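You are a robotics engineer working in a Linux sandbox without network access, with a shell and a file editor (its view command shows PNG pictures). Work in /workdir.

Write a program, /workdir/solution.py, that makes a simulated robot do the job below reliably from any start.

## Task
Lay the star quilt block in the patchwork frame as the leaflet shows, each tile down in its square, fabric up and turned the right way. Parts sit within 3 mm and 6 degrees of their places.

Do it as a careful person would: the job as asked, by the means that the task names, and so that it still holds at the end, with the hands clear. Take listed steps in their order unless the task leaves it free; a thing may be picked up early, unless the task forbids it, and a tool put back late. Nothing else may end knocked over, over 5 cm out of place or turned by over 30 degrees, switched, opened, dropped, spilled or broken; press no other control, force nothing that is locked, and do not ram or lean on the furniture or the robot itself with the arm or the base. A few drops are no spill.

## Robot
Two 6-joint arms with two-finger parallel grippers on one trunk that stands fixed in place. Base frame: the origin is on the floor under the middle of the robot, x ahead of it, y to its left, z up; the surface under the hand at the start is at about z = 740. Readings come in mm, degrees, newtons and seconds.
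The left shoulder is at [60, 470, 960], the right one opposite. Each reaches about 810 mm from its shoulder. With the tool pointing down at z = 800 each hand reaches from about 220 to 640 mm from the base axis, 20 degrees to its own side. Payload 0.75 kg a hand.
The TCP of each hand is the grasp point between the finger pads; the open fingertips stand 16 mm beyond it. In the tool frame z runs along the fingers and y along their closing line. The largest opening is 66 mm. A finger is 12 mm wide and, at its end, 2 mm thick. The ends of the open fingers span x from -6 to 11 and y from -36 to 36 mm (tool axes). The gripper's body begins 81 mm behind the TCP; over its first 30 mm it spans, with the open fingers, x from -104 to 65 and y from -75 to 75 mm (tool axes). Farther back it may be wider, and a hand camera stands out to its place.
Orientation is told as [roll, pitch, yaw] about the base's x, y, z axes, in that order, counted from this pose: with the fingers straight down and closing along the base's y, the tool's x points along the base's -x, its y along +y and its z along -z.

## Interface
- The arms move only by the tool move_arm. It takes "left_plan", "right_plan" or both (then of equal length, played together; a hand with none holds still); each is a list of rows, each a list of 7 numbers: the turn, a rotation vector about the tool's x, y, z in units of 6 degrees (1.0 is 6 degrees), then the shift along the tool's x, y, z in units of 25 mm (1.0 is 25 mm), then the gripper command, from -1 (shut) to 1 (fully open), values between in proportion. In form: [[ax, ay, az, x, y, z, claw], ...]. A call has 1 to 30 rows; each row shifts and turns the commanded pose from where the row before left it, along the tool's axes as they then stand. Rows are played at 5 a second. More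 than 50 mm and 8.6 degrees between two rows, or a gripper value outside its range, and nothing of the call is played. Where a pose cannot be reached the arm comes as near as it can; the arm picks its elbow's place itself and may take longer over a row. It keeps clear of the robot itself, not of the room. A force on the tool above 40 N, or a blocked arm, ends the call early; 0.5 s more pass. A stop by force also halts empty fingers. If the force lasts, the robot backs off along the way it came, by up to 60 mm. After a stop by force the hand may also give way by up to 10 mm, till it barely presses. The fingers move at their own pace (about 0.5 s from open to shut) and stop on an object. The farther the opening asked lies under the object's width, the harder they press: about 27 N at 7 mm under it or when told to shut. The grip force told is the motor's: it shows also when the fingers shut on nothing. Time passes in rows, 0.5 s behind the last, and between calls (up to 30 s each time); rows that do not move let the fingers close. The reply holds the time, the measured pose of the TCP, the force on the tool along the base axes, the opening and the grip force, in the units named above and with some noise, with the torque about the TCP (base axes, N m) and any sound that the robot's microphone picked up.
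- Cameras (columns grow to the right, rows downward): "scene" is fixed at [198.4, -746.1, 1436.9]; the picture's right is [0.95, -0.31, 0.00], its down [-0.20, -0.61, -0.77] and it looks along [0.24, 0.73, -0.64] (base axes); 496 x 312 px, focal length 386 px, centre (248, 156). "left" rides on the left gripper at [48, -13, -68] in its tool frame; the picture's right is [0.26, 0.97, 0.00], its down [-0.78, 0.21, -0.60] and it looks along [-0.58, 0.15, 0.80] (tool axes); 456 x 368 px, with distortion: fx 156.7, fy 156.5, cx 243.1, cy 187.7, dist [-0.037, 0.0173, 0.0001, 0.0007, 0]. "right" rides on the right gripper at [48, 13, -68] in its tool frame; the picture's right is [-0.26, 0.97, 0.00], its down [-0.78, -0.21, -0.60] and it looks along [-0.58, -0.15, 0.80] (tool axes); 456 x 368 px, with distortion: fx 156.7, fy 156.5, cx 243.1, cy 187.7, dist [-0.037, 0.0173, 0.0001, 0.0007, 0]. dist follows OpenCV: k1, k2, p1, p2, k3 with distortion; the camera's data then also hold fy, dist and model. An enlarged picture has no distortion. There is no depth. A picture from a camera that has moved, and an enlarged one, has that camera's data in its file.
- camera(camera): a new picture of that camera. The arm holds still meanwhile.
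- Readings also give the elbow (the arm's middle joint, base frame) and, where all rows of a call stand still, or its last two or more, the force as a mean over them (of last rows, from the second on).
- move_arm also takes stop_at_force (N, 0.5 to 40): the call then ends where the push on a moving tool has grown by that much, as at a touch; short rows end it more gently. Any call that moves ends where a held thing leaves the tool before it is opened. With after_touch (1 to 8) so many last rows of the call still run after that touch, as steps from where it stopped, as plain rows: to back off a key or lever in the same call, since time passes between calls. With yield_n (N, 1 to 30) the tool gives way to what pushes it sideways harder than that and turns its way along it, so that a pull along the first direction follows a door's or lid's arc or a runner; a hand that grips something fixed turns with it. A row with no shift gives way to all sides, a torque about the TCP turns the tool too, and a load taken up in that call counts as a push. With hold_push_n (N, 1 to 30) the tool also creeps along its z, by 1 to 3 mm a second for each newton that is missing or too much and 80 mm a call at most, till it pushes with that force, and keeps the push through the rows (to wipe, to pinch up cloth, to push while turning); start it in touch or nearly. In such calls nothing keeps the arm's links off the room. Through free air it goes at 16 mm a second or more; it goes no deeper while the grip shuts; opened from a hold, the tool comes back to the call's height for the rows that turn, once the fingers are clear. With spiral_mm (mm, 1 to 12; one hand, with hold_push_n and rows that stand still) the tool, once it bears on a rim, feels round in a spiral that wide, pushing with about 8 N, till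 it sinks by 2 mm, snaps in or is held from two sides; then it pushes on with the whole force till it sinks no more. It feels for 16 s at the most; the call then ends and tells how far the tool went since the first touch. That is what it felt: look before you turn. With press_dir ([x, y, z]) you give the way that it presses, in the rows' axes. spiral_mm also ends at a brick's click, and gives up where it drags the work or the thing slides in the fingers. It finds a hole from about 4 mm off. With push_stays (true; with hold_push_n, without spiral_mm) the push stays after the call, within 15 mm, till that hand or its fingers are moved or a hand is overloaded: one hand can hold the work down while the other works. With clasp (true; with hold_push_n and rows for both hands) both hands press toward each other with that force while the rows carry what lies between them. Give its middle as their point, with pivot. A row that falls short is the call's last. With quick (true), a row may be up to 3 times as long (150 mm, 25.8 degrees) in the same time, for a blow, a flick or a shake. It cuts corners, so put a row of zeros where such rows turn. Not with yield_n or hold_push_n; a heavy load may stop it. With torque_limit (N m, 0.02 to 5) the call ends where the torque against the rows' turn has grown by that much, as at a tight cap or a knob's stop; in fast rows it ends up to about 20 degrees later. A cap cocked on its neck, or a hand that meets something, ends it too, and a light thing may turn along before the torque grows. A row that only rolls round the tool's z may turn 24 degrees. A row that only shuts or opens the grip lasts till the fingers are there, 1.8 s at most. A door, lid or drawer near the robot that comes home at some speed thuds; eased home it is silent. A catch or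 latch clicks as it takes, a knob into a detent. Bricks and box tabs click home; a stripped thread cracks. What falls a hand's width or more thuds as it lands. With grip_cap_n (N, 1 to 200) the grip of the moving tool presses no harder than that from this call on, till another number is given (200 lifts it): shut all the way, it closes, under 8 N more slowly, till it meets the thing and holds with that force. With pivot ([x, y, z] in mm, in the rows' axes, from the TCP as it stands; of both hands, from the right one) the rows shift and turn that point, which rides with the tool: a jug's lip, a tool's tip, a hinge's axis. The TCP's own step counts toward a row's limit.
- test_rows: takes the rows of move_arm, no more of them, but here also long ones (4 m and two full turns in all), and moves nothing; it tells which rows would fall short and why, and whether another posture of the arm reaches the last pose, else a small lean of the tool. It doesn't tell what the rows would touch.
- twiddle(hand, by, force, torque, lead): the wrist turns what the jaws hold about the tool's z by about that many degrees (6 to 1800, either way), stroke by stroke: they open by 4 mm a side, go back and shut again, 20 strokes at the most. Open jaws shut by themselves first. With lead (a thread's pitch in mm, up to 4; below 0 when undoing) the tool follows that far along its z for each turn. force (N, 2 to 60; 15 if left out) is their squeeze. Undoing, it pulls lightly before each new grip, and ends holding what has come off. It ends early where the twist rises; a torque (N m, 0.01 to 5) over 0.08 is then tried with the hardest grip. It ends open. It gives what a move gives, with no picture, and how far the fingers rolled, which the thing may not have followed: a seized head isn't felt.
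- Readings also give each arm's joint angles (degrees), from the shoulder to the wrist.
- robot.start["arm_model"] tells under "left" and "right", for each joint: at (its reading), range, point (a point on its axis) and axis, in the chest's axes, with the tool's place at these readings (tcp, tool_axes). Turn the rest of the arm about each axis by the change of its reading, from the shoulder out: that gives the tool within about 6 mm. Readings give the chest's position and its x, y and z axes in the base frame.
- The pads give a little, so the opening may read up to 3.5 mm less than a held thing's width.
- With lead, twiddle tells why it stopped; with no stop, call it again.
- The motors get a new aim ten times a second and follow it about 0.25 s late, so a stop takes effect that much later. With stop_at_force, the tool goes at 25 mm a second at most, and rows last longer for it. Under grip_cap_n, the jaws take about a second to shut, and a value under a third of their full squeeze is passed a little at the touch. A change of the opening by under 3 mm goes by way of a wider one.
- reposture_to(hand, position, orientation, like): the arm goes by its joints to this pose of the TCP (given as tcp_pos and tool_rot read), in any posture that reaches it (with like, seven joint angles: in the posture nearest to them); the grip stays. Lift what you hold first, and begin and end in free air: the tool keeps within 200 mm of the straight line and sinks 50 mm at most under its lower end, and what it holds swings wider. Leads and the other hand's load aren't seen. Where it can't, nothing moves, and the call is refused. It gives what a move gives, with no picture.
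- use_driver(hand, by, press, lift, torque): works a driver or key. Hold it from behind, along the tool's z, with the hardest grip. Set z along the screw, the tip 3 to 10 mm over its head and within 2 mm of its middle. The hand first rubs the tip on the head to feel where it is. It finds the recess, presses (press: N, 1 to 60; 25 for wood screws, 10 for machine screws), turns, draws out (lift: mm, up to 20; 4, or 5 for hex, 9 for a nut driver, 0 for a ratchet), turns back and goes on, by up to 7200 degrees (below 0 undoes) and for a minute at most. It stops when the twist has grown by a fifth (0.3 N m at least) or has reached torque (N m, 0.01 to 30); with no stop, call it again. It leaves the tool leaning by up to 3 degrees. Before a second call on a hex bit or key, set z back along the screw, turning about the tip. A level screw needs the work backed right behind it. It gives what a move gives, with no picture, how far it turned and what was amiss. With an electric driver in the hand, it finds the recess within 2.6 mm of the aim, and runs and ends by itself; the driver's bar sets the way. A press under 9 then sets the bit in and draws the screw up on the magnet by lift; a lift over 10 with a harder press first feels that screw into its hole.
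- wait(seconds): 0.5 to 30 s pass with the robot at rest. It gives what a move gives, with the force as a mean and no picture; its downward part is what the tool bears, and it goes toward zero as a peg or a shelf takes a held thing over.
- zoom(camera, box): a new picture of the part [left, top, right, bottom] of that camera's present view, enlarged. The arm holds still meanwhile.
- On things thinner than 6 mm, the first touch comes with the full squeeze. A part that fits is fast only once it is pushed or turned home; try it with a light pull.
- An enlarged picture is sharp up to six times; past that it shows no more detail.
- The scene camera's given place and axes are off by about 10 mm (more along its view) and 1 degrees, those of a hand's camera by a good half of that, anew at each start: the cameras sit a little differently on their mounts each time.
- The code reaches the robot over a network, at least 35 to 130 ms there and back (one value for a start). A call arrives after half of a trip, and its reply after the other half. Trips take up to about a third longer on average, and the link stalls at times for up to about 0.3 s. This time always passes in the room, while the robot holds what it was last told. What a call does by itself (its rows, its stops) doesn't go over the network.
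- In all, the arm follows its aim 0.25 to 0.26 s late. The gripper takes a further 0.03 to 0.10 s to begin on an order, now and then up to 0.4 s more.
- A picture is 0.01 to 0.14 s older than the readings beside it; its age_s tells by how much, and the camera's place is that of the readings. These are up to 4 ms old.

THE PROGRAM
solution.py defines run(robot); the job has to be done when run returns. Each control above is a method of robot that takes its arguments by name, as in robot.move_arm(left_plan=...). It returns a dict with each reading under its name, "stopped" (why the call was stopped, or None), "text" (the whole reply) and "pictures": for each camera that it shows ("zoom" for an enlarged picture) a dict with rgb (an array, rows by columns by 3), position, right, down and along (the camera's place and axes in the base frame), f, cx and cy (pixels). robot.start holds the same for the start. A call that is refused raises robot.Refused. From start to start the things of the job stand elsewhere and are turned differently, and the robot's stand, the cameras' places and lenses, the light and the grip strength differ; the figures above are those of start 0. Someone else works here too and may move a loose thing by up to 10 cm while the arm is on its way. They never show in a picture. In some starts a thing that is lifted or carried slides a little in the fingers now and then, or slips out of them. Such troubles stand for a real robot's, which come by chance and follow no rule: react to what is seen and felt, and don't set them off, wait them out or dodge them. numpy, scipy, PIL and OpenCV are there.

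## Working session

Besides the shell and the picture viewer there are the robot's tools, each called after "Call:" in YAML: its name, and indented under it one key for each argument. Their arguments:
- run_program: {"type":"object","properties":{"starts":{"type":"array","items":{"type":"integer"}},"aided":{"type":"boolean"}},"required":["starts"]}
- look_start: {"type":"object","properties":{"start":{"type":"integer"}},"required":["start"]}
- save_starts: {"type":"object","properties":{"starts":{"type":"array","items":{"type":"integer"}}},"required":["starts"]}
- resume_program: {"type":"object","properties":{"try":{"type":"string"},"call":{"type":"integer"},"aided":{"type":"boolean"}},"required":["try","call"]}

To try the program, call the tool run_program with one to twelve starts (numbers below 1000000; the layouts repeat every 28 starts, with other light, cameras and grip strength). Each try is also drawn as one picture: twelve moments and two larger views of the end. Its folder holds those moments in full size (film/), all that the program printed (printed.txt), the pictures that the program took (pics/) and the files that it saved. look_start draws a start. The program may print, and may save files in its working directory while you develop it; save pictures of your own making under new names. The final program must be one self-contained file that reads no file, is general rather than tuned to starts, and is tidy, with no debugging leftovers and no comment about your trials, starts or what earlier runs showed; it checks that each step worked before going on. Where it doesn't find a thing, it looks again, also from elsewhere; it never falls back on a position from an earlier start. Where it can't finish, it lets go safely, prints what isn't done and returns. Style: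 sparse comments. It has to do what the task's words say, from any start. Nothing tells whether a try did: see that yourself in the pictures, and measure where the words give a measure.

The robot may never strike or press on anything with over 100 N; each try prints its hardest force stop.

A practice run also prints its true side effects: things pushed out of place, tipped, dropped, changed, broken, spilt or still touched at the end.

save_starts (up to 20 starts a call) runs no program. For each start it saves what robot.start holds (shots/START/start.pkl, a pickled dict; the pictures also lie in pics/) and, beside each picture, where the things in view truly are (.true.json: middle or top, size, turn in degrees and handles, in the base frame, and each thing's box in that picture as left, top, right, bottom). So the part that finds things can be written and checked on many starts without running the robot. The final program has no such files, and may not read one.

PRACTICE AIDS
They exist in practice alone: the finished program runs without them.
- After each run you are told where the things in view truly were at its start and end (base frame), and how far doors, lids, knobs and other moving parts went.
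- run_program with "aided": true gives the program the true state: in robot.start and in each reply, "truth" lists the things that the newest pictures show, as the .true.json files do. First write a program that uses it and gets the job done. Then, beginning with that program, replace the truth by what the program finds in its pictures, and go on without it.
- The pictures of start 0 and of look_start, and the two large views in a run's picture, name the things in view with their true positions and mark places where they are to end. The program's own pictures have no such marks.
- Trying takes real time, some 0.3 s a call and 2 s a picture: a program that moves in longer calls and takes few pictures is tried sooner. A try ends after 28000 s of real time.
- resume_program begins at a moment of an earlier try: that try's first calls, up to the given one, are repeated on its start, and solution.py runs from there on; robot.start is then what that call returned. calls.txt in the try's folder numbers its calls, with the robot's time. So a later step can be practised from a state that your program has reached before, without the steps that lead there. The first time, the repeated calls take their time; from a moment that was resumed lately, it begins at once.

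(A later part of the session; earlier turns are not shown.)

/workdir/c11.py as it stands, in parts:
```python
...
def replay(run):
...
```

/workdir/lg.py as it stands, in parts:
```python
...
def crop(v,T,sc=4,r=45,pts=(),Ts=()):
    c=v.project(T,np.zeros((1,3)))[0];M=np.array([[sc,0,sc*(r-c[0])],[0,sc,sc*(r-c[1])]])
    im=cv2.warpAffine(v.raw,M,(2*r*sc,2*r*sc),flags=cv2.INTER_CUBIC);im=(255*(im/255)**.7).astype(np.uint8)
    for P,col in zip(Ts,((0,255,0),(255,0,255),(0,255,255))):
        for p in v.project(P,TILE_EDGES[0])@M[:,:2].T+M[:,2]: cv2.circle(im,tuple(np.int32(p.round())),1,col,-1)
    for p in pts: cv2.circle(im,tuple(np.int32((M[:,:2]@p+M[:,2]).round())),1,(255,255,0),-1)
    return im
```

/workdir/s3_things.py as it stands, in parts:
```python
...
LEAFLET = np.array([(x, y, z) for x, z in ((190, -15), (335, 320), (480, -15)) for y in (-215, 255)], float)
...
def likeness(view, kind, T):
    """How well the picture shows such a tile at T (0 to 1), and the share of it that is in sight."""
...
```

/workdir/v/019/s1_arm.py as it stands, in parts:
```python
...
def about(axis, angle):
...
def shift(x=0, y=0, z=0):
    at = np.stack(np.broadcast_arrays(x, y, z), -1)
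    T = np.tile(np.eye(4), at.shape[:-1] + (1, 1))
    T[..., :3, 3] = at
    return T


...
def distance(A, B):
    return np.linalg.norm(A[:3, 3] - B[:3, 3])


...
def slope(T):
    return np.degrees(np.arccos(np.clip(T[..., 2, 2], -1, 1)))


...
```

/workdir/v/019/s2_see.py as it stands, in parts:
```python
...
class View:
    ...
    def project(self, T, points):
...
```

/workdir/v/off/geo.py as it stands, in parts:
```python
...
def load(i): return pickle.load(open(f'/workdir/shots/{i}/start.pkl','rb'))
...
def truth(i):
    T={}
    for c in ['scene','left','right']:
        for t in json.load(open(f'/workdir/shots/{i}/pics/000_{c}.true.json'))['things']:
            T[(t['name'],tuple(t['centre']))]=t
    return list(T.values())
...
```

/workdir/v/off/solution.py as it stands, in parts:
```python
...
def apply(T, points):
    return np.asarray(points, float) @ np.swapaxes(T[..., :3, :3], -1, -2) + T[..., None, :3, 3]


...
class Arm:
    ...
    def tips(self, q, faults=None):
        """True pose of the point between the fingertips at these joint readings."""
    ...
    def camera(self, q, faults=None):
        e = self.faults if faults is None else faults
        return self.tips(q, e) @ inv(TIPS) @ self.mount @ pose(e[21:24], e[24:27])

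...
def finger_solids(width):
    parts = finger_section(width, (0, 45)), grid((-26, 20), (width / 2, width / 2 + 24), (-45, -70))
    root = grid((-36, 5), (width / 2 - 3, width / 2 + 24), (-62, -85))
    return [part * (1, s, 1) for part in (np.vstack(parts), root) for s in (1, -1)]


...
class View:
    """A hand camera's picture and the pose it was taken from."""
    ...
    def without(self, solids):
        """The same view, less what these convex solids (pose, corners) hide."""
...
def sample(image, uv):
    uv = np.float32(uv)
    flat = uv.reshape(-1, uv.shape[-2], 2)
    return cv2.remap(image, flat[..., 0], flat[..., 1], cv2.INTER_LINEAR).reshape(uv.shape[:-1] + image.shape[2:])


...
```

```bash
cd /workdir && cat lg.py d4.py d3.py c11.py sub.py
```

```text
import sys,pickle
from solution import *
np.set_printoptions(precision=1,suppress=True,linewidth=220)
def dump(run,a,b,kinds=None):
    L=pickle.load(open(f'runs/{run}/log.pkl','rb'));n=-1
    for e in L:
        if e[0]=='look': n+=1
        if not a<=n<=b or (kinds and e[0] not in kinds): continue
        if e[0]=='look': print('LOOK',n,e[1],e[2],e[3],e[4])
        elif e[0]=='miss': print('   miss',e[1],e[2])
        elif e[0]=='note': print('   note %.0f'%e[2],e[4]-e[3] if e[4] is not None else '',e[5],e[6],e[7],e[8] or '')
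        elif e[0]=='frame': print('   frame',offset(e[1],e[2]),e[3],'%.2f'%e[4],e[5])
        elif e[0]=='hold': print('   hold',gap(e[1],e[2]),'%.2f %.2f'%e[3:5],e[5])
        elif e[0]=='measure': print('   meas',e[1],e[3][:3,3],gap(e[2],e[3]),'%.2f %.2f n%d d%.0f'%e[4:8])
        elif e[0]=='dots': print('   dots',np.round(e[1],2).tolist())
        elif e[0]=='print': print('   print',e[1],'%.2f'%e[2])
        elif e[0]=='say': print(e[1])
        elif e[0]=='moved' and e[1]>.3: print('   moved %.1f'%e[1])
if __name__=='__main__': dump(sys.argv[1],int(sys.argv[2]),int(sys.argv[3]),sys.argv[4:])
def looks(run):
    import geo
    L=pickle.load(open(f'runs/{run}/log.pkl','rb'));out=[]
    for i,e in enumerate(L):
        if e[0]=='look':
            a=Arm.__new__(Arm);a.name=e[2];a.side=1 if e[2]=='left' else -1;a.faults=e[6];a.mount=e[7]
            a.shoulder=e[11] if len(e)>11 else Arm(e[2],geo.load(int(run.split('start')[1])%28)).shoulder
            v=View(e[5],a.camera(e[3]),e[8]);v=v.without([(a.tips(e[3]),s) for s in finger_solids(e[4])]+[(e[9],LEAFLET)])
            v.tag,v.arm,v.q,v.frame,v.tiles,v.raw,v.width=e[1],a,e[3],e[9],e[10],e[5]['rgb'],e[4]
            v.after=list(itertools.takewhile(lambda x:x[0]!='look',L[i+1:]));out.append(v)
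    return out
def crop(v,T,sc=4,r=45,pts=(),Ts=()):
    c=v.project(T,np.zeros((1,3)))[0];M=np.array([[sc,0,sc*(r-c[0])],[0,sc,sc*(r-c[1])]])
    im=cv2.warpAffine(v.raw,M,(2*r*sc,2*r*sc),flags=cv2.INTER_CUBIC);im=(255*(im/255)**.7).astype(np.uint8)
    for P,col in zip(Ts,((0,255,0),(255,0,255),(0,255,255))):
        for p in v.project(P,TILE_EDGES[0])@M[:,:2].T+M[:,2]: cv2.circle(im,tuple(np.int32(p.round())),1,col,-1)
    for p in pts: cv2.circle(im,tuple(np.int32((M[:,:2]@p+M[:,2]).round())),1,(255,255,0),-1)
    return im
import pickle,sys,numpy as np
np.set_printoptions(precision=1,suppress=True,linewidth=200)
run,pat,back,fwd=sys.argv[1],sys.argv[2],int(sys.argv[3]),int(sys.argv[4]);which=int(sys.argv[5]) if len(sys.argv)>5 else 0
L=[e for e in pickle.load(open(f'runs/{run}/log.pkl','rb')) if e[0] in('note','say','look','miss')]
i=[k for k,e in enumerate(L) if e[0]=='say' and pat in e[1]][which];n=sum(e[0]=='look' for e in L[:max(i-back,0)])-1
for e in L[max(i-back,0):i+fwd]:
    if e[0]=='note': print('  %.0f'%e[2],e[1][0],e[3],e[4]-e[3],e[5],e[6],(e[8] or '')[:18])
    elif e[0]=='look': n+=1;print('LOOK',n,e[1])
    elif e[0]=='miss': print('     miss',e[1],e[2])
    else: print(e[1][:110],'...'+e[1][-30:] if len(e[1])>140 else '')
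import solution,geo,time,sys
from solution import *
solution.say=lambda *a: None
OFFS={**{i:(50,50) for i in(1,8,17,21,23)},14:(50,0),19:(50,0),7:(-50,150),25:(-50,150),**{i:(0,100) for i in(5,10,16)},**{i:(0,50) for i in(3,9,27)},2:(-50,0),20:(-50,0),24:(-50,100),26:(-50,50)}
for st in map(int,sys.argv[2:]):
    rng=np.random.default_rng(st+100*int(sys.argv[1]))
    class R: start=geo.load(st)
    J=Job(R)
    for a in J.hands: a.faults=rng.normal(size=len(SPREAD))*np.array([.6,.6,.6,2.5,2.5,2.5]+[.4]*4+[1.5]*6+[.3]*2+[2]*3+[.5]*3+[4]*3);a.q=a.solve(a.home)
    J.frame=shift(482+OFFS.get(st,(0,0))[0],-30+OFFS.get(st,(0,0))[1],755)
    J.tiles=[Tile(dict(y=0,r=1,g=2)[t['name'][0]],shift(*t['centre'][:2],sum(t['foot_top_z'])/2+7.5)@about(2,t['yaw']+dict(y=0,r=180.,g=-90.)[t['name'][0]])) for t in geo.truth(st)]
    log=[];t0=time.time()
    def use(h):
        if h is not J.hand: J.hand.q=J.hand.solve(J.hand.home);J.hand=h
    def move(tile,g,goal):
        h=J.hand;hold,_=J.approach(h,tile,g);rel=J.release_pose(h,tile,hold,goal);h.q=h.solve(shift(z=45)@rel@hold)
        tw=gap(grips()[g],hold)
        if abs(tw[:3]).max()>1: log.append('tw%.0f'%abs(tw[:3]).max())
        if np.ndim(goal): tile.T=shift(z=-2)@rel;tile.restings+=1;log.append('rest')
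        else:
            tile.T=nearest_seat(tile.kind,J.seat(goal),rel);tile.square=goal
            if slope(rel)>1: log.append('tip%.0f'%slope(rel))
            if abs(heading(inv(J.seat(goal))@tile.T))>5: log.append('TURN')
            if viewpoint(h,J.room(),tile.T[:2,3],55,h.q[5],10,h.camera(h.q)) is None: log.append('NOVIEW')
    J.use,J.move=use,move
    for it in range(40):
        e=J.empty()
        if not e: break
        k=min(SQUARES[s][0] for s in e);sq=[s for s in e if SQUARES[s][0]==k]
        if not J.advance(k,sq): log.append(f'STUCK {k} {sq} '+str([t.T[:2,3].round().tolist() for t in J.tiles if t.kind==k and t.square is None]));break
    print(st,len(J.tiles),*log,'%.0fs'%(time.time()-t0),flush=True)
from lg import *
import geo,time,solution
solution.say=lambda *a: None
def replay(run):
    L=pickle.load(open(f'runs/{run}/log.pkl','rb'));st=int(run.split('start')[1])%28
    class R: start=geo.load(st)
    J=Job(R);lk={}
    for e in L:
        if e[0]=='look': lk.setdefault(e[2],e)
    for h in J.hands: e=lk[h.name];h.faults,h.mount,h.white,h.shoulder=e[6],e[7],e[8],e[11]
    J.frame=[e for e in L if e[0]=='look'][0][9];H={h.name:h for h in J.hands}
    return J,L,[J.view(H[e[1]],e[2],e[3]) for e in L if e[0]=='survey']
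if __name__=='__main__':
  for run in sys.argv[1:]:
    J,L,V=replay(run);t=time.time();LOG.clear();J.take_stock(V,J.frame[:2,3],(260,460));print(run,len(J.tiles),'%.1fs'%(time.time()-t))
    for e in LOG:
        if e[0]=='dots': print('dots',np.round(e[1],2).tolist())
    print(np.round([e[2] for e in LOG if e[0]=='print'],2).tolist())
    tr=geo.truth(int(run.split('start')[1])%28);D=[]
    for t in J.tiles:
        u=min(tr,key=lambda u:np.linalg.norm(u['centre'][:2]-t.T[:2,3]));D.append((t.kind,wrap(heading(t.T)-u['yaw']),slope(t.T),u['tilt'],t.T[2,3]))
    print(np.array(D).T)
    t=time.time();fit_print(V[:1],J.prints[0],J.tiles[0].T,(5,)*6);print(time.time()-t)
def sub(f,a,b):
    s=open(f).read();assert s.count(a)==1,(f,a,s.count(a));open(f,'w').write(s.replace(a,b))
```

```bash
cd /workdir && ls runs/020* && head -c 5000 runs/020*/start45/say.txt 2>/dev/null | head -40; cat geo.py | head -40
```

```text
runs/020_start36:
calls.txt
film
film.png
log.pkl
pics
printed.txt
say.txt
solution.py

runs/020_start37:
calls.txt
film
film.png
log.pkl
pics
printed.txt
say.txt
solution.py

runs/020_start42:
calls.txt
film
film.png
log.pkl
pics
printed.txt
say.txt
solution.py

runs/020_start45:
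calls.txt
film
film.png
log.pkl
pics
printed.txt
say.txt
solution.py

runs/020_start47:
calls.txt
film
film.png
log.pkl
pics
printed.txt
say.txt
solution.py

runs/020_start49:
calls.txt
film
film.png
log.pkl
pics
printed.txt
say.txt
solution.py

runs/020_start51:
calls.txt
film
film.png
log.pkl
pics
printed.txt
say.txt
solution.py

runs/020_start53:
calls.txt
film
film.png
log.pkl
pics
printed.txt
say.txt
solution.py
import cv2,numpy as np,json,pickle
np.set_printoptions(precision=2,suppress=True,linewidth=200)
def load(i): return pickle.load(open(f'/workdir/shots/{i}/start.pkl','rb'))
def loadpic(path):
    p=json.load(open(path.replace('.png','.json')))
    p={k:(np.array(v) if isinstance(v,list) else v) for k,v in p.items()}
    p['rgb']=cv2.imread(path)[...,::-1].copy(); return p
def truth(i):
    T={}
    for c in ['scene','left','right']:
        for t in json.load(open(f'/workdir/shots/{i}/pics/000_{c}.true.json'))['things']:
            T[(t['name'],tuple(t['centre']))]=t
    return list(T.values())
def proj(p,P):
    R=np.array([p['right'],p['down'],p['along']])
    Q=(np.asarray(P,float)-p['position'])@R.T
    x=Q[...,0]/Q[...,2];y=Q[...,1]/Q[...,2]
    if 'dist' in p:
        k1,k2,p1,p2,k3=p['dist'];r2=x*x+y*y;d=1+k1*r2+k2*r2*r2+k3*r2**3
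        x,y=x*d+2*p1*x*y+p2*(r2+2*x*x),y*d+p1*(r2+2*y*y)+2*p2*x*y
    return np.stack([p['f']*x+p['cx'],p.get('fy',p['f'])*y+p['cy']],-1)
def ortho(p,z,x0,x1,y0,y1,res=1.):
    X,Y=np.meshgrid(np.arange(x1,x0,-res),np.arange(y1,y0,-res),indexing='ij')
    uv=proj(p,np.stack([X,Y,X*0+z],-1)).astype(np.float32)-0.5
    return cv2.remap(p['rgb'],uv[...,0],uv[...,1],cv2.INTER_CUBIC)
```

```bash
cd /workdir && cut -c1-150 runs/020_start45/say.txt | grep -v '  lay' | head -90; cat > f1.py <<'E'
from c11 import *
J,L,V=replay('020_start45')
print(J.frame[:3,3])
tr=geo.truth(17)
for t in tr: print(t['name'][:6],np.round(t['centre']),round(t['yaw']),t['tilt'])
u=[t for t in tr if t['centre'][0]>700][0]
T=shift(*u['centre'][:2],758)@about(2,u['yaw']+180.)
ims=[]
for i,v in enumerate(V):
    print(i,distance(v.T,T).round(),np.round(likeness(v,1,T),2))
E
OMP_NUM_THREADS=1 python3 f1.py
```

```text
frame [535.2  20.8] 24 23 0.6 1.0
new 2 [ 624.6 -265.3  757. ] -61.1 0.0
new 2 [658.1 211.8 756.9] 3.0 0.0
new 1 [577.8 294.2 756.9] 3.9 0.0
new 1 [417.2 211.9 756.9] -93.2 0.0
new 1 [ 417.8 -170.4  757.4] -178.5 0.0
new 1 [ 455.9 -269.7  756.9] -179.8 0.0
new 1 [417.2 275.3 756.8] -90.4 0.0
new 2 [497.  294.1 757.2] -2.1 0.0
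new 1 [ 498.2 -170.1  757.2] -87.3 0.0
new 0 [ 682.1 -171.2  757.2] -144.1 3.2
new 0 [577.8 211.8 757.2] -178.9 0.0
new 0 [497.8 211.8 757.2] -89.9 0.0
new 0 [ 578.6 -170.1  757. ] 176.9 0.0
new 1 [ 700. -341.  756.] 85.5 2.6
new 2 [ 375.  -254.7  756.9] -75.0 0.0
tiles [4 7 4]
pick right 0 [ 578.6 -170.1] 0.0 9.0 0.0 [-0.1  0.1  0.2  0.5 -0.2  0.6] w 46.8 True
pick right 0 [ 539.1 -249.4] 180.0 36.0 10.0 [-0.2  0.2  0.1  0.7  1.6 -0.2] w 47.1 True
  seat 6 [ 0.  -0.1 -0.2 -0.5 -0.3 -0.7] up -0.6 0.99 2 turn 0.0
pick right 0 [ 682.1 -171.2] 0.0 27.0 0.0 [ 0.2 -0.3 -0.  -0.9  0.5 -0.4] w 46.7 True
  seat 10 [ 0.   0.4 -0.  -0.4  0.2 -0.4] up -0.3 0.99 2 turn 0.0
pick left 0 [577.8 211.8] 270.0 9.0 0.0 [-0.2 -0.1  0.3 -1.   1.1  1.2] w 47.0 True
  seat 9 [-0.   0.1 -0.   0.3  0.4 -0.2] up -0.1 1.00 2 turn 0.0
pick left 0 [497.8 211.8] 90.0 18.0 0.0 [-0.1  0.1  0.2  0.6 -0.  -1.1] w 47.0 True
  seat 5 [ 0.  -0.   0.3  0.  -0.1 -0.2] up -0.2 1.00 2 turn 0.0
found 2 [645.8 193.5 777.8] 3.7 2.5
found 1 [423.1 211.8 770.2] -95.3 6.8
found 0 [538.2  74.3 775. ] -44.7 0.0
pick right 1 [ 499.1 -171.1] 0.0 36.0 10.0 [ 0.2  0.2 -0.3  0.9  0.   0.4] w 47.0 True
  seat 2 [-0.3  0.1 -0.3  0.1 -0.5 -0.1] up 0.1 1.00 2 turn 0.0
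pick left 1 [423.1 211.8] 90.0 36.0 10.0 [ 0.  0.  0.  0. -0.  0.] w 58.2 False
pick left 1 [578.5 293.8] 90.0 36.0 10.0 [ 0.3 -0.1  0.3  0.9 -1.2 -0.1] w 47.2 True
  seat 1 [-0.1 -0.2  0.7 -0.2  0.1  0. ] up 0.2 1.00 2 turn 0.0
pick left 1 [417.2 211.6] 270.0 9.0 0.0 [-0.   0.2 -0.1 -0.3  0.4  0.1] w 47.0 True
  seat 14 [-0.3  0.2  0.   0.1 -0.2  0. ] up 0.2 1.00 2 turn 0.0
gone 1 [417.1 212.1 757.3]
pick left 1 [417.2 274.9] 0.0 0.0 0.0 [ 0.3 -0.1 -0.1  0.7 -1.   0.9] w 47.1 True
  seat 13 [-0.2  0.1 -0.1  0.4  0.4  0.1] up 0.2 1.00 2 turn 0.0
gone 0 [538.2  74.3 775. ]
found 0 [571.2  19.5 773.9] -134.6 0.0
found 0 [528.   66.7 778.8] -45.7 0.0
found 2 [496.6 288.6 773.4] -2.3 10.6
gone 0 [528.   66.7 778.8]
gone 2 [645.8 193.5 777.8]
gone 0 [575.9  22.6 773.8]
found 1 [614.1  47.2 773.6] 90.2 0.0
found 0 [554.5  45.8 776.2] 90.7 4.4
found 1 [611.4 -10.7 776.1] 178.1 0.0
pick right 1 [ 417.8 -170.4] 270.0 27.0 0.0 [-0.  -0.2 -0.1  0.4 -0.7  0.2] w 46.9 True
  seat 7 [-0.1  0.4  0.3  0.3  0.6 -0.2] up 0.0 0.99 2 turn 0.0
pick right 1 [ 455.9 -269.7] 180.0 0.0 0.0 [ 0.2  0.1  0.  -0.5  0.3 -1.2] w 46.8 True
  seat 11 [-0.3 -0.1 -0.2 -0.1  0.4 -0.2] up -0.0 0.99 2 turn 0.0
pick right 1 [ 700. -341.] 90.0 18.0 0.0 [-0.1 -0.3  0.1 -1.8  0.4  1.1] w 47.1 True
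pick left 1 [ 402.4 -155.8] 180.0 36.0 10.0 [ 0.   0.4  0.1  1.1  0.5 -0.4] w 47.1 True
  seat 4 [-0.3  0.5  0.3  0.  -0.   0. ] up 0.4 1.00 2 turn 0.0
push right 1 [611.4 -10.7 776.1] [-39.  -22.5   0. ] 1.5 40.0
  pressed [  0.4   0.   -0.5 -37.8 -22.3 -14. ] [12.7, 9.8, 0.8]
gone 1 [614.1  47.2 773.6]
gone 0 [554.5  45.8 776.2]
gone 1 [611.4 -10.7 776.1]
found 2 [ 620.5 -172.2  755.9] -50.0 0.0
found 1 [491.1 -85.5 779.5] 83.6 5.3
pick left 1 [491.1 -85.5] 0.0 36.0 0.0 [ 6.   0.2 -8.   2.1 -0.6 -0.4] w 0.0 False
pick left 1 [490.7 -82.5] 0.0 36.0 10.0 [ 5.8  0.3 -8.1 -0.5  0.2  0.5] w 0.1 False
pick right 1 [488.2 -79.9] 270.0 0.0 0.0 [-0.3  0.1 -0.  -0.4 -0.2  1.6] w 0.0 False
pick right 1 [483.  -80.9] 180.0 0.0 0.0 [0. 0. 0. 0. 0. 0.] w 58.0 False
pick left 1 [480.4 -76.7] 0.0 27.0 10.0 [ 9.  -0.4 -6.6  0.9  0.  -1.9] w 61.8 False
pick right 1 [480.2 -79.1] 90.0 18.0 10.0 [ 2.9 -0.2 -9.7  0.8  0.4 -1. ] w 50.2 True
pick left 1 [ 401.4 -155.4] 0.0 36.0 10.0 [-0.1  0.1  0.4 -1.5  1.6  0.8] w 47.1 True
frame not seen 62 0.3
frame not seen 63 0.3
put back
pick left 1 [ 401.6 -155.8] 0.0 36.0 0.0 [-0.1  0.   0.2  1.3 -0.  -0.3] w 46.9 True
  seat 8 [ 0.4 -0.3 -0.1  0.3 -0.2 -0.5] up -0.2 1.00 2 turn 0.0
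gone 2 [ 624.9 -265.8  757.7]
pick right 2 [ 624.9 -265.8] 270.0 18.0 0.0 [0. 0. 0. 0. 0. 0.] w 57.9 False
pick left 2 [658.6 212.1] 180.0 18.0 0.0 [-0.1 -0.1  0.  -0.2  0.9 -0.5] w 47.0 True
  seat 12 [ 0.2  0.5 -0.1 -0.1  0.3  0.1] up 0.4 0.98 2 turn 0.0
pick right 2 [ 374.3 -255.8] 0.0 27.0 0.0 [-0.4 -0.  -0.1  0.1  1.4 -0.1] w 46.7 True
  seat 3 [ 0.4 -0.6  0.1 -0.1 -0.3 -0.2] up 0.2 0.96 2 turn 0.0
pick left 2 [496.6 288.6] 270.0 27.0 0.0 [0. 0. 0. 0. 0. 0.] w 58.0 False
pick left 2 [497.3 294.2] 270.0 27.0 0.0 [ 0.2  0.2  0.4 -0.5 -0.   1.3] w 47.0 True
  seat 0 [-0.2  0.   0.2  0.4 -0.4 -0.2] up -0.1 0.98 2 turn 0.0
pick right 2 [ 620.5 -172.2] 270.0 18.0 0.0 [-0.   0.4  0.1  0.5  0.7  0.4] w 46.9 True
  seat 15 [-0.2  0.2  0.2  0.6  0.   0.1] up 0.2 0.96 2 turn 0.0
inspect 6
  seat 12 [ 0.   0.1 -0.  -0.2  0.5 -0.6] up -0.5 0.98 1 turn 0.0
  seat 1 [-0.2  0.6  0.5 -0.1  0.2  0.2] up 0.5 1.00 3 turn 0.0
  seat 14 [ 0.  -0.1  0.   0.  -0.1  0.1] up 0.1 1.00 3 turn 0.0
[535.2   20.85 755.  ]
yellow [575. 210. 750.] -180 0
red an [ 415. -170.  750.] 1 0
red an [ 453. -269.  750.] 0 0
green  [ 372. -255.  750.] 15 0
yellow [495. 210. 750.] -90 0
red an [ 495. -170.  750.] 93 0
red an [575. 292. 750.] -176 0
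green  [495. 292. 750.] 88 0
yellow [ 678. -171.  750.] -145 0
red an [415. 273. 750.] 89 0
red an [ 695. -340.  750.] -96 0
green  [655. 210. 750.] 92 0
yellow [ 575. -170.  750.] 177 0
red an [722. 291. 750.] 165 5
red an [415. 210. 750.] 87 0
green  [ 621. -265.  750.] 28 0
0 459.0 [0. 0.]
1 386.0 [0.6  0.83]
2 342.0 [0. 0.]
3 302.0 [0. 0.]
4 412.0 [0. 0.]
5 342.0 [0. 0.]
6 347.0 [0. 0.]
7 386.0 [0. 0.]
8 355.0 [0. 0.]
9 277.0 [0.   0.02]
10 334.0 [0.79 0.77]
11 292.0 [0.78 0.78]
12 530.0 [0. 0.]
13 434.0 [0. 0.]
14 469.0 [0. 0.]
15 404.0 [0. 0.]
16 442.0 [0.   0.45]
17 415.0 [0. 0.]
18 435.0 [0. 0.]
19 422.0 [0.77 0.49]
20 424.0 [0. 0.]
21 529.0 [0.61 0.74]
22 611.0 [0.  0.7]
23 643.0 [0. 0.]
```

```bash
cd /workdir && cat >> f1.py <<'E'
ims=[]
for i in (1,10,11,9):
    v=V[i];e=[e for e in L if e[0]=='survey'][i];raw=e[3]['rgb'].copy();v.raw=raw
    m=v.free==0;raw[m]=raw[m]*0.6+np.array([80,0,80])
    ims.append(crop(v,T,4,55,Ts=[T]))
cv2.imwrite('v/f1.png',np.hstack(ims)[...,::-1])
E
OMP_NUM_THREADS=1 python3 f1.py >/dev/null; python3 - <<'E'
import geo,numpy as np
for s in range(28):
    for t in geo.truth(s):
        if t['tilt']>1 or abs(t['centre'][2]-750.5)>1.5: print(s,t['name'][:5],np.round(t['centre']),t['tilt'],t['foot_top_z'])
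E
```

```text
0 red a [ 668. -311.  750.] 6 [740.0, 761.0]
2 yello [ 641. -285.  749.] 3 [740.0, 758.0]
5 red a [ 671. -206.  750.] 5 [740.0, 761.0]
9 red a [705. 315. 747.] 0 [740.0, 755.0]
10 red a [ 676. -221.  750.] 4 [740.0, 760.0]
11 red a [ 681. -288.  749.] 4 [740.0, 759.0]
11 red a [690. 242. 749.] 3 [740.0, 759.0]
12 red a [680. 230. 750.] 4 [740.0, 759.0]
16 red a [679. 400. 750.] 5 [740.0, 759.0]
17 red a [722. 291. 750.] 5 [740.0, 760.0]
24 red a [633. 384. 749.] 4 [740.0, 759.0]
25 red a [ 639. -133.  749.] 4 [740.0, 758.0]
26 red a [ 708. -238.  747.] 0 [740.0, 755.0]
```

View /workdir/v/f1.png

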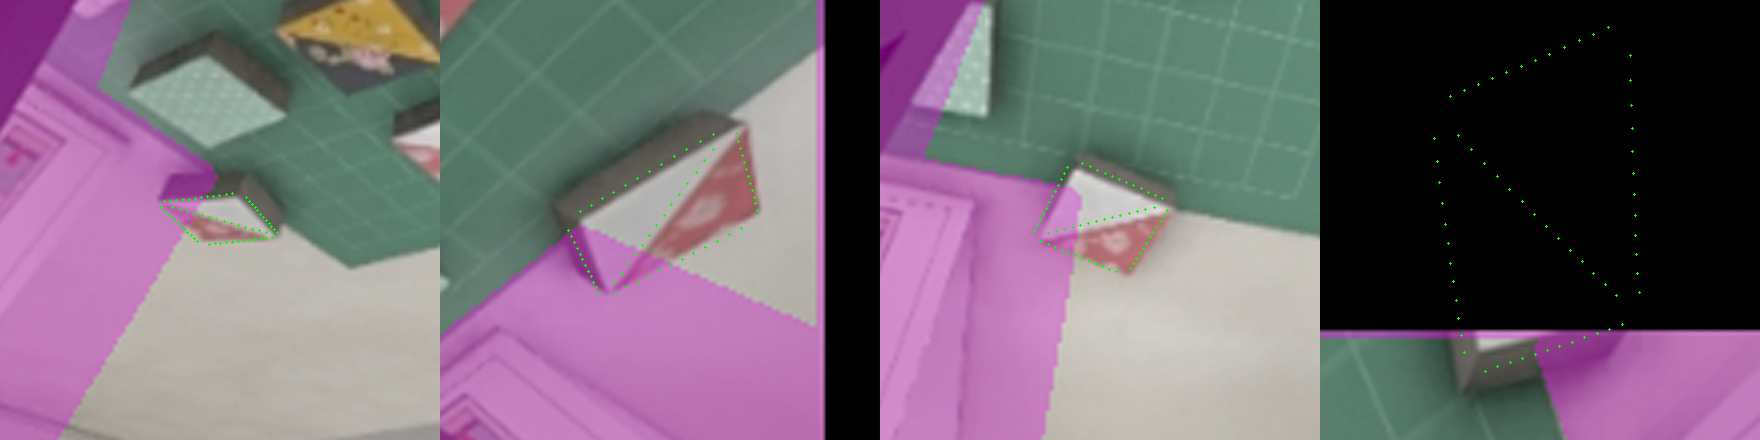

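```bash
cd /workdir && cat > f2.py <<'E'
from c11 import *
ims=[]
for run in ('020_start45','020_start36','020_start42','020_start47'):
    J,L,V=replay(run);S=[e for e in L if e[0]=='survey']
    row=[]
    # choose views seeing both lower corners
    pts=np.array([(200,-200,-12),(200,230,-12),(300,0,150)],float)
    sc=[]
    for v in V:
        uv=v.project(J.frame,pts);ok=((uv>5)&(uv<(450,362))).all(1);sc.append(ok.sum()*1000-distance(v.T,J.frame@shift(200,0,0)))
    i=int(np.argmax(sc));v=V[i];im=cv2.resize(S[i][3]['rgb'],None,fx=2,fy=2,interpolation=cv2.INTER_CUBIC)
    for a,b in itertools.combinations(LEAFLET,2):
        if (abs(a-b)>0).sum()==1 or a[1]==b[1]:
            P=v.project(J.frame,a+np.linspace(0,1,30)[:,None]*(b-a))*2+.5
            for p in P: cv2.circle(im,tuple(np.int32(p)),1,(255,0,255),-1)
    ims.append(im);print(run,i,J.frame[:2,3])
cv2.imwrite('v/f2.png',np.vstack([np.hstack(ims[:2]),np.hstack(ims[2:])])[...,::-1])
E
OMP_NUM_THREADS=1 python3 f2.py
```

```text
020_start45 16 [535.2   20.85]
020_start36 16 [537.93  15.67]
020_start42 12 [532.75 -32.6 ]
020_start47 16 [528.82 -30.16]
```

View /workdir/v/f2.png

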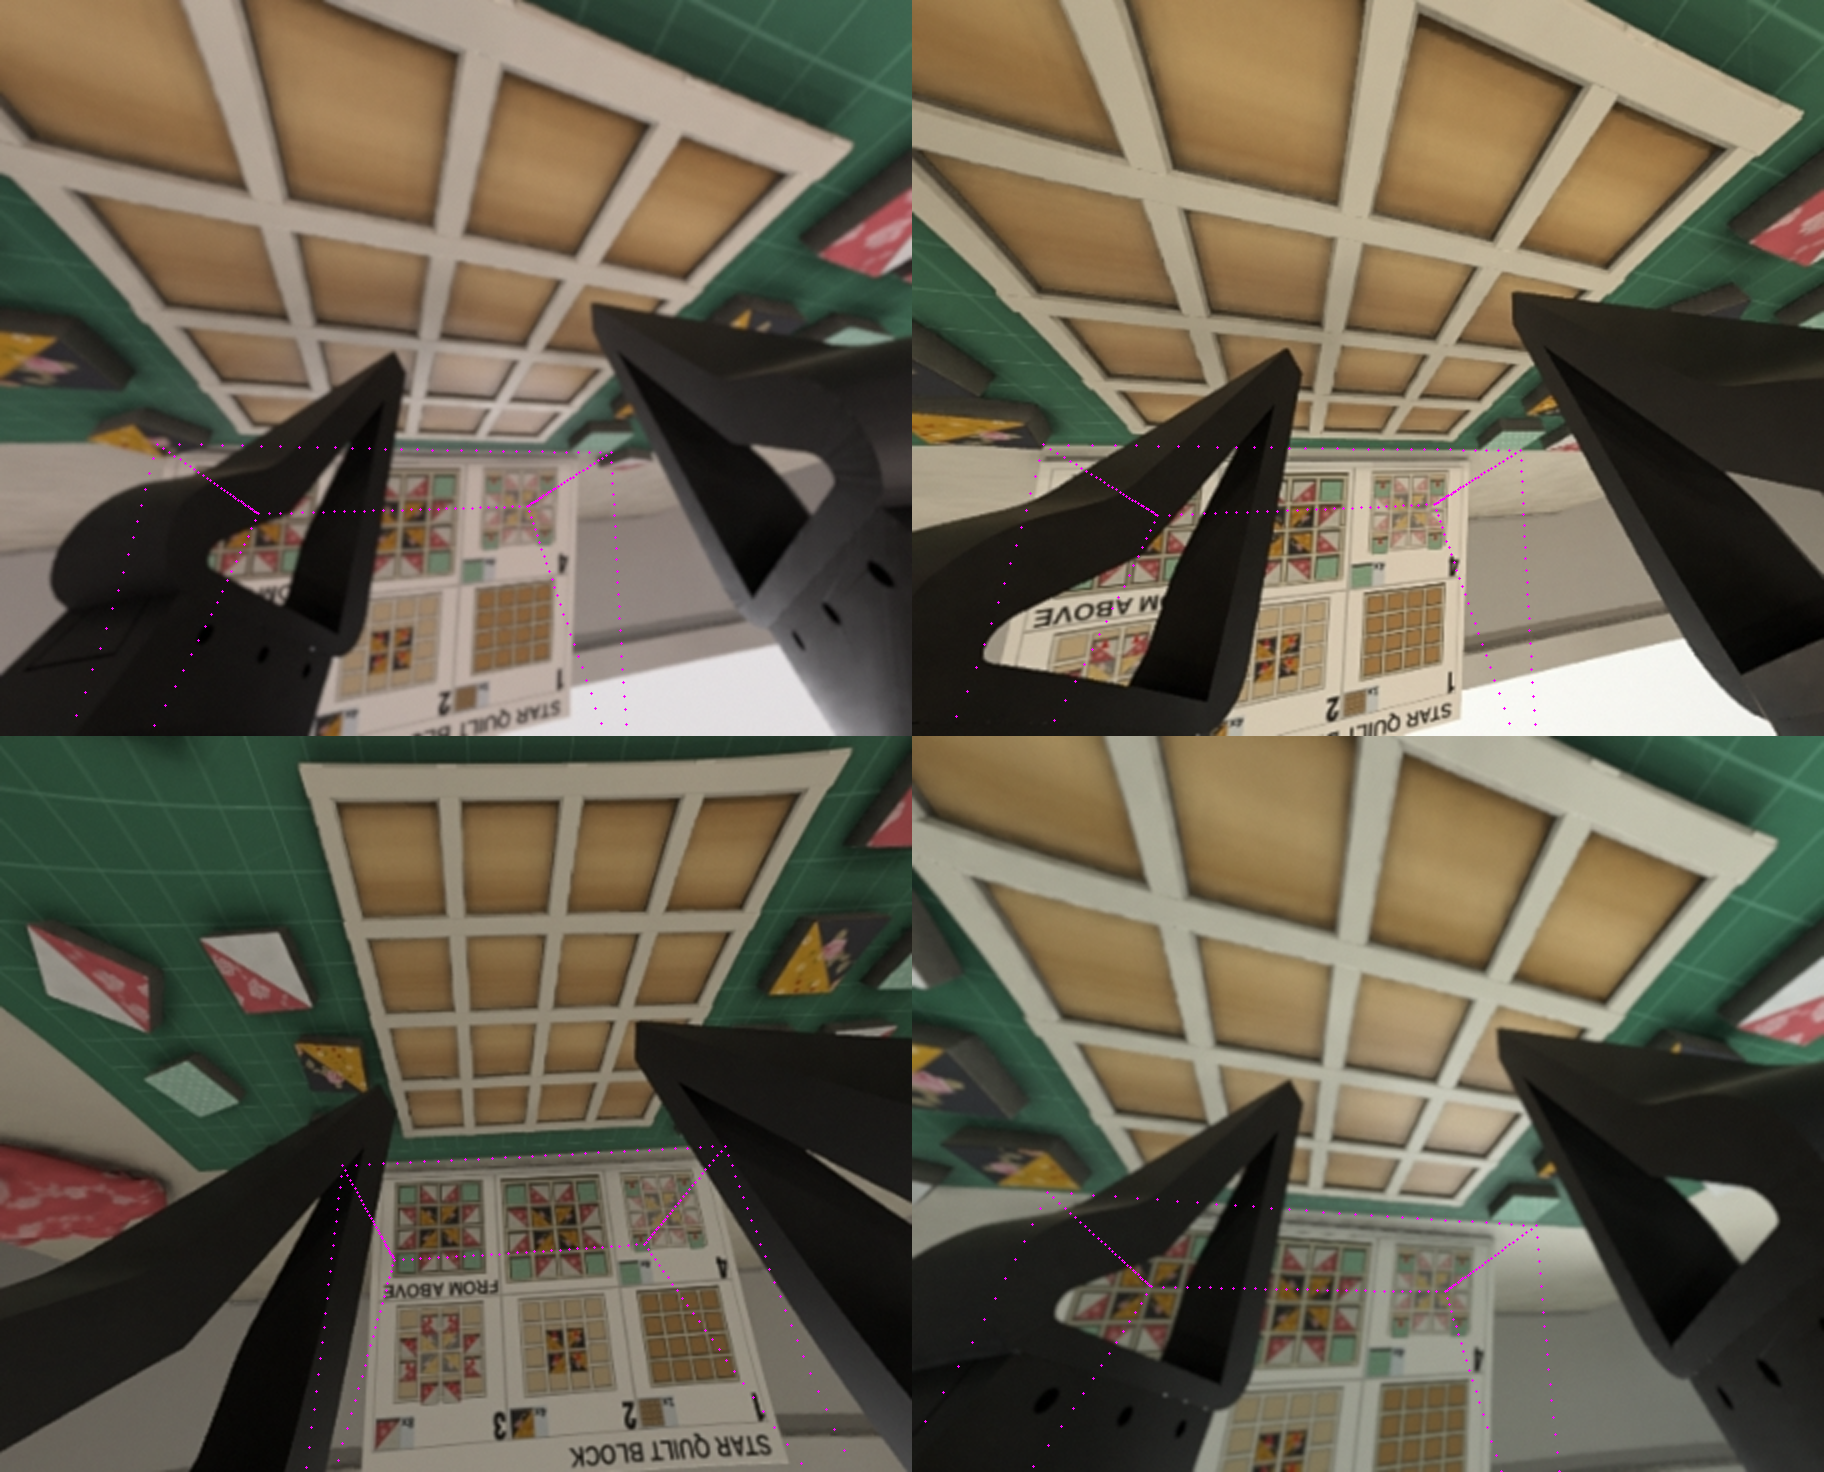

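```bash
cd /workdir && cat > f3.py <<'E'
from c11 import *
import solution
ims=[];tops=[]
for run in ('020_start45','020_start36','020_start42','020_start47','020_start51','020_start53','020_start37','020_start49'):
    J,L,V=replay(run);S=[e for e in L if e[0]=='survey'];H={h.name:h for h in J.hands}
    ys=np.arange(300,-300,-1.5);ss=np.arange(400,-30,-1.5)
    s,y=np.meshgrid(ss,ys,indexing='ij');a=np.radians(22)
    P=np.stack([205+s*np.sin(a),y,-15+s*np.cos(a)],-1)
    tot=0;W=1e-9
    for e in S:
        h=H[e[1]];v=View(e[3],h.camera(e[2]),h.white).without([(h.tips(e[2]),so) for so in finger_solids(66)])
        uv=v.project(J.frame,P);d=np.linalg.norm(apply(J.frame,P)-v.T[:3,3],axis=-1)
        w=((sample(v.free,uv)>0)*(300/d)**6)[...,None];tot=tot+w*sample(v.rgb,uv);W=W+w
    im=np.uint8(tot/W).copy()
    for yy in range(-250,300,50): cv2.line(im,(int((300-yy)/1.5),270),(int((300-yy)/1.5),286),(255,0,255) if yy else (255,0,0),1)
    ims.append(im)
cv2.imwrite('v/f2.png',np.vstack([np.hstack(ims[:4]),np.hstack(ims[4:])])[...,::-1])
E
OMP_NUM_THREADS=1 python3 f3.py
```

```text
(no output)
```

View /workdir/v/f2.png

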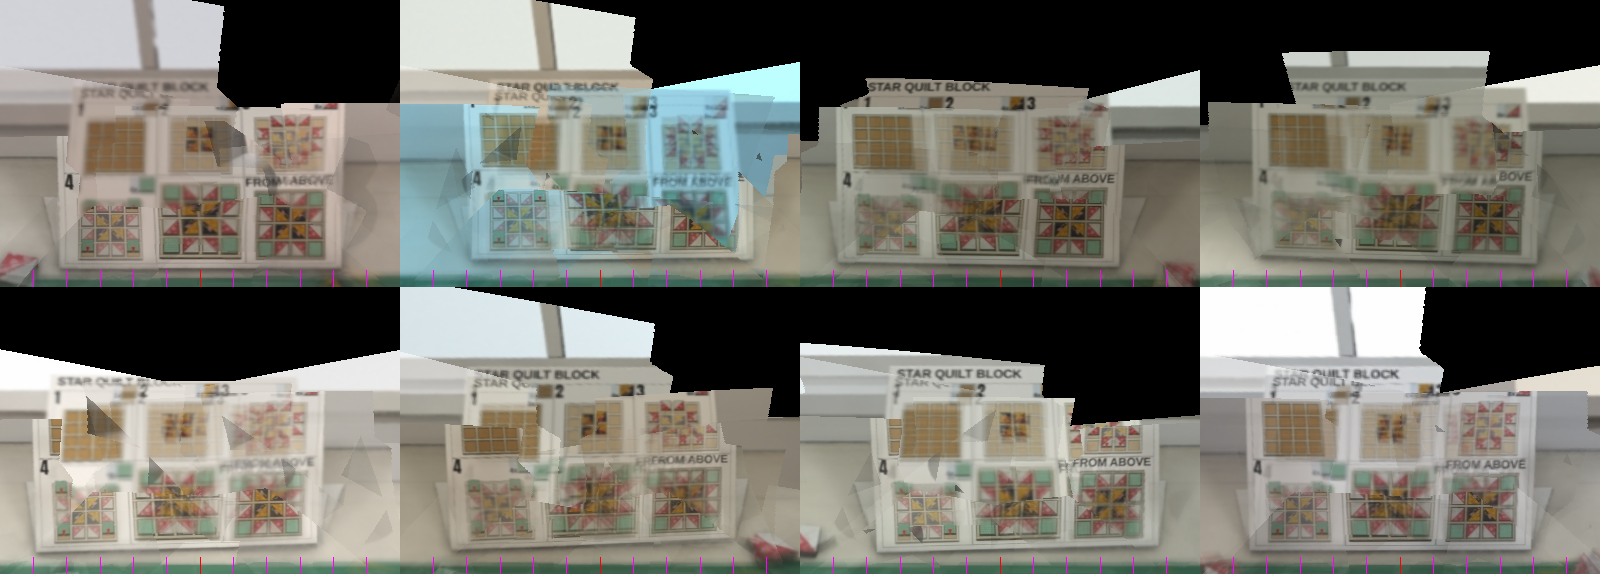

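```bash
cd /workdir && cat > f4.py <<'E'
from lg import *
import glob
R=[]
for run in sorted(glob.glob('runs/020_*')):
    L=pickle.load(open(run+'/log.pkl','rb'));tag='survey'
    for i,e in enumerate(L):
        if e[0]=='look': tag=e[1]
        if e[0]=='measure':
            nx=list(itertools.takewhile(lambda x:x[0] in('dots','print'),L[i+1:]))
            ag=[x[2] for x in nx if x[0]=='print']
            if e[5]>=.35 and ag: R.append((run[-2:],tag,e[1],e[6],e[7],e[4],e[5],e[3][2,3],slope(e[3]),max(ag),e[3][:2,3]))
for k in range(3):
  for lo,hi in((0,130),(130,170),(170,210),(210,260),(260,320),(320,600)):
    a=np.array([r[9] for r in R if r[2]==k and lo<=r[4]<hi])
    if len(a): print(k,lo,hi,len(a),np.round(np.percentile(a,[0,5,25,50,100]),2).tolist())
for r in R:
    if r[9]<.8 and (r[0]!='45' or r[7]<763): print(r[0],r[1],r[2],'n%d d%.0f share %.2f like %.2f z%.0f sl%.0f ag %.2f'%r[3:10],r[10])
E
OMP_NUM_THREADS=1 python3 f4.py
```

```text
0 0 130 37 [0.96, 0.97, 0.99, 0.99, 1.0]
0 130 170 9 [0.1, 0.11, 0.23, 0.97, 1.0]
0 170 210 102 [0.03, 0.27, 0.96, 0.98, 1.0]
0 210 260 47 [0.15, 0.21, 0.88, 0.97, 1.0]
0 260 320 1 [0.94, 0.94, 0.94, 0.94, 0.94]
1 0 130 89 [-0.05, 0.45, 0.99, 0.99, 1.0]
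1 130 170 23 [0.95, 0.97, 0.98, 0.99, 1.0]
1 170 210 84 [0.87, 0.91, 0.96, 0.98, 1.0]
1 210 260 78 [-0.16, 0.4, 0.95, 0.98, 1.0]
1 260 320 22 [0.62, 0.91, 0.95, 0.96, 0.99]
1 320 600 6 [0.27, 0.35, 0.62, 0.77, 0.97]
2 0 130 46 [0.26, 0.79, 0.91, 0.93, 0.98]
2 130 170 17 [0.84, 0.87, 0.94, 0.96, 0.98]
2 170 210 32 [0.05, 0.06, 0.72, 0.87, 0.99]
2 210 260 35 [0.05, 0.06, 0.32, 0.79, 0.97]
2 260 320 14 [0.01, 0.05, 0.33, 0.8, 0.97]
36 survey 1 n3 d244 share 0.95 like 0.78 z758 sl0 ag 0.41 [584.8 288.3]
37 survey 1 n3 d475 share 0.21 like 0.79 z759 sl10 ag 0.27 [ 669.2 -379.9]
42 survey 1 n3 d215 share 0.83 like 0.75 z757 sl1 ag 0.46 [416.  159.1]
42 survey 2 n2 d319 share 0.83 like 0.81 z763 sl2 ag 0.76 [ 379.  -330.6]
42 pick 2 n1 d97 share 0.50 like 0.50 z764 sl1 ag 0.30 [ 377.1 -328.9]
42 pick 2 n1 d97 share 0.25 like 0.53 z764 sl0 ag 0.26 [ 377.5 -327.4]
45 survey 1 n3 d438 share 0.70 like 0.83 z756 sl3 ag 0.69 [ 700. -341.]
45 survey 2 n2 d284 share 0.82 like 0.77 z757 sl1 ag 0.79 [ 375.  -254.7]
45 survey 1 n3 d304 share 0.38 like 0.72 z755 sl3 ag 0.62 [742.3 313.4]
45 hunt 1 n1 d236 share 0.37 like 0.54 z761 sl6 ag -0.16 [596.1 -45.3]
47 survey 2 n3 d243 share 0.85 like 0.84 z756 sl1 ag 0.79 [651.8 161.1]
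47 survey 2 n2 d294 share 0.85 like 0.78 z756 sl2 ag 0.76 [ 391.1 -305. ]
47 pick 2 n1 d115 share 0.96 like 0.83 z757 sl0 ag 0.77 [ 572.5 -303.1]
49 survey 1 n3 d229 share 0.90 like 0.80 z757 sl0 ag 0.30 [570.5 307.4]
53 survey 2 n3 d253 share 0.88 like 0.88 z757 sl0 ag 0.50 [ 526.7 -217.5]
53 survey 1 n3 d367 share 0.15 like 0.89 z756 sl5 ag 0.59 [ 667.1 -333.5]
```

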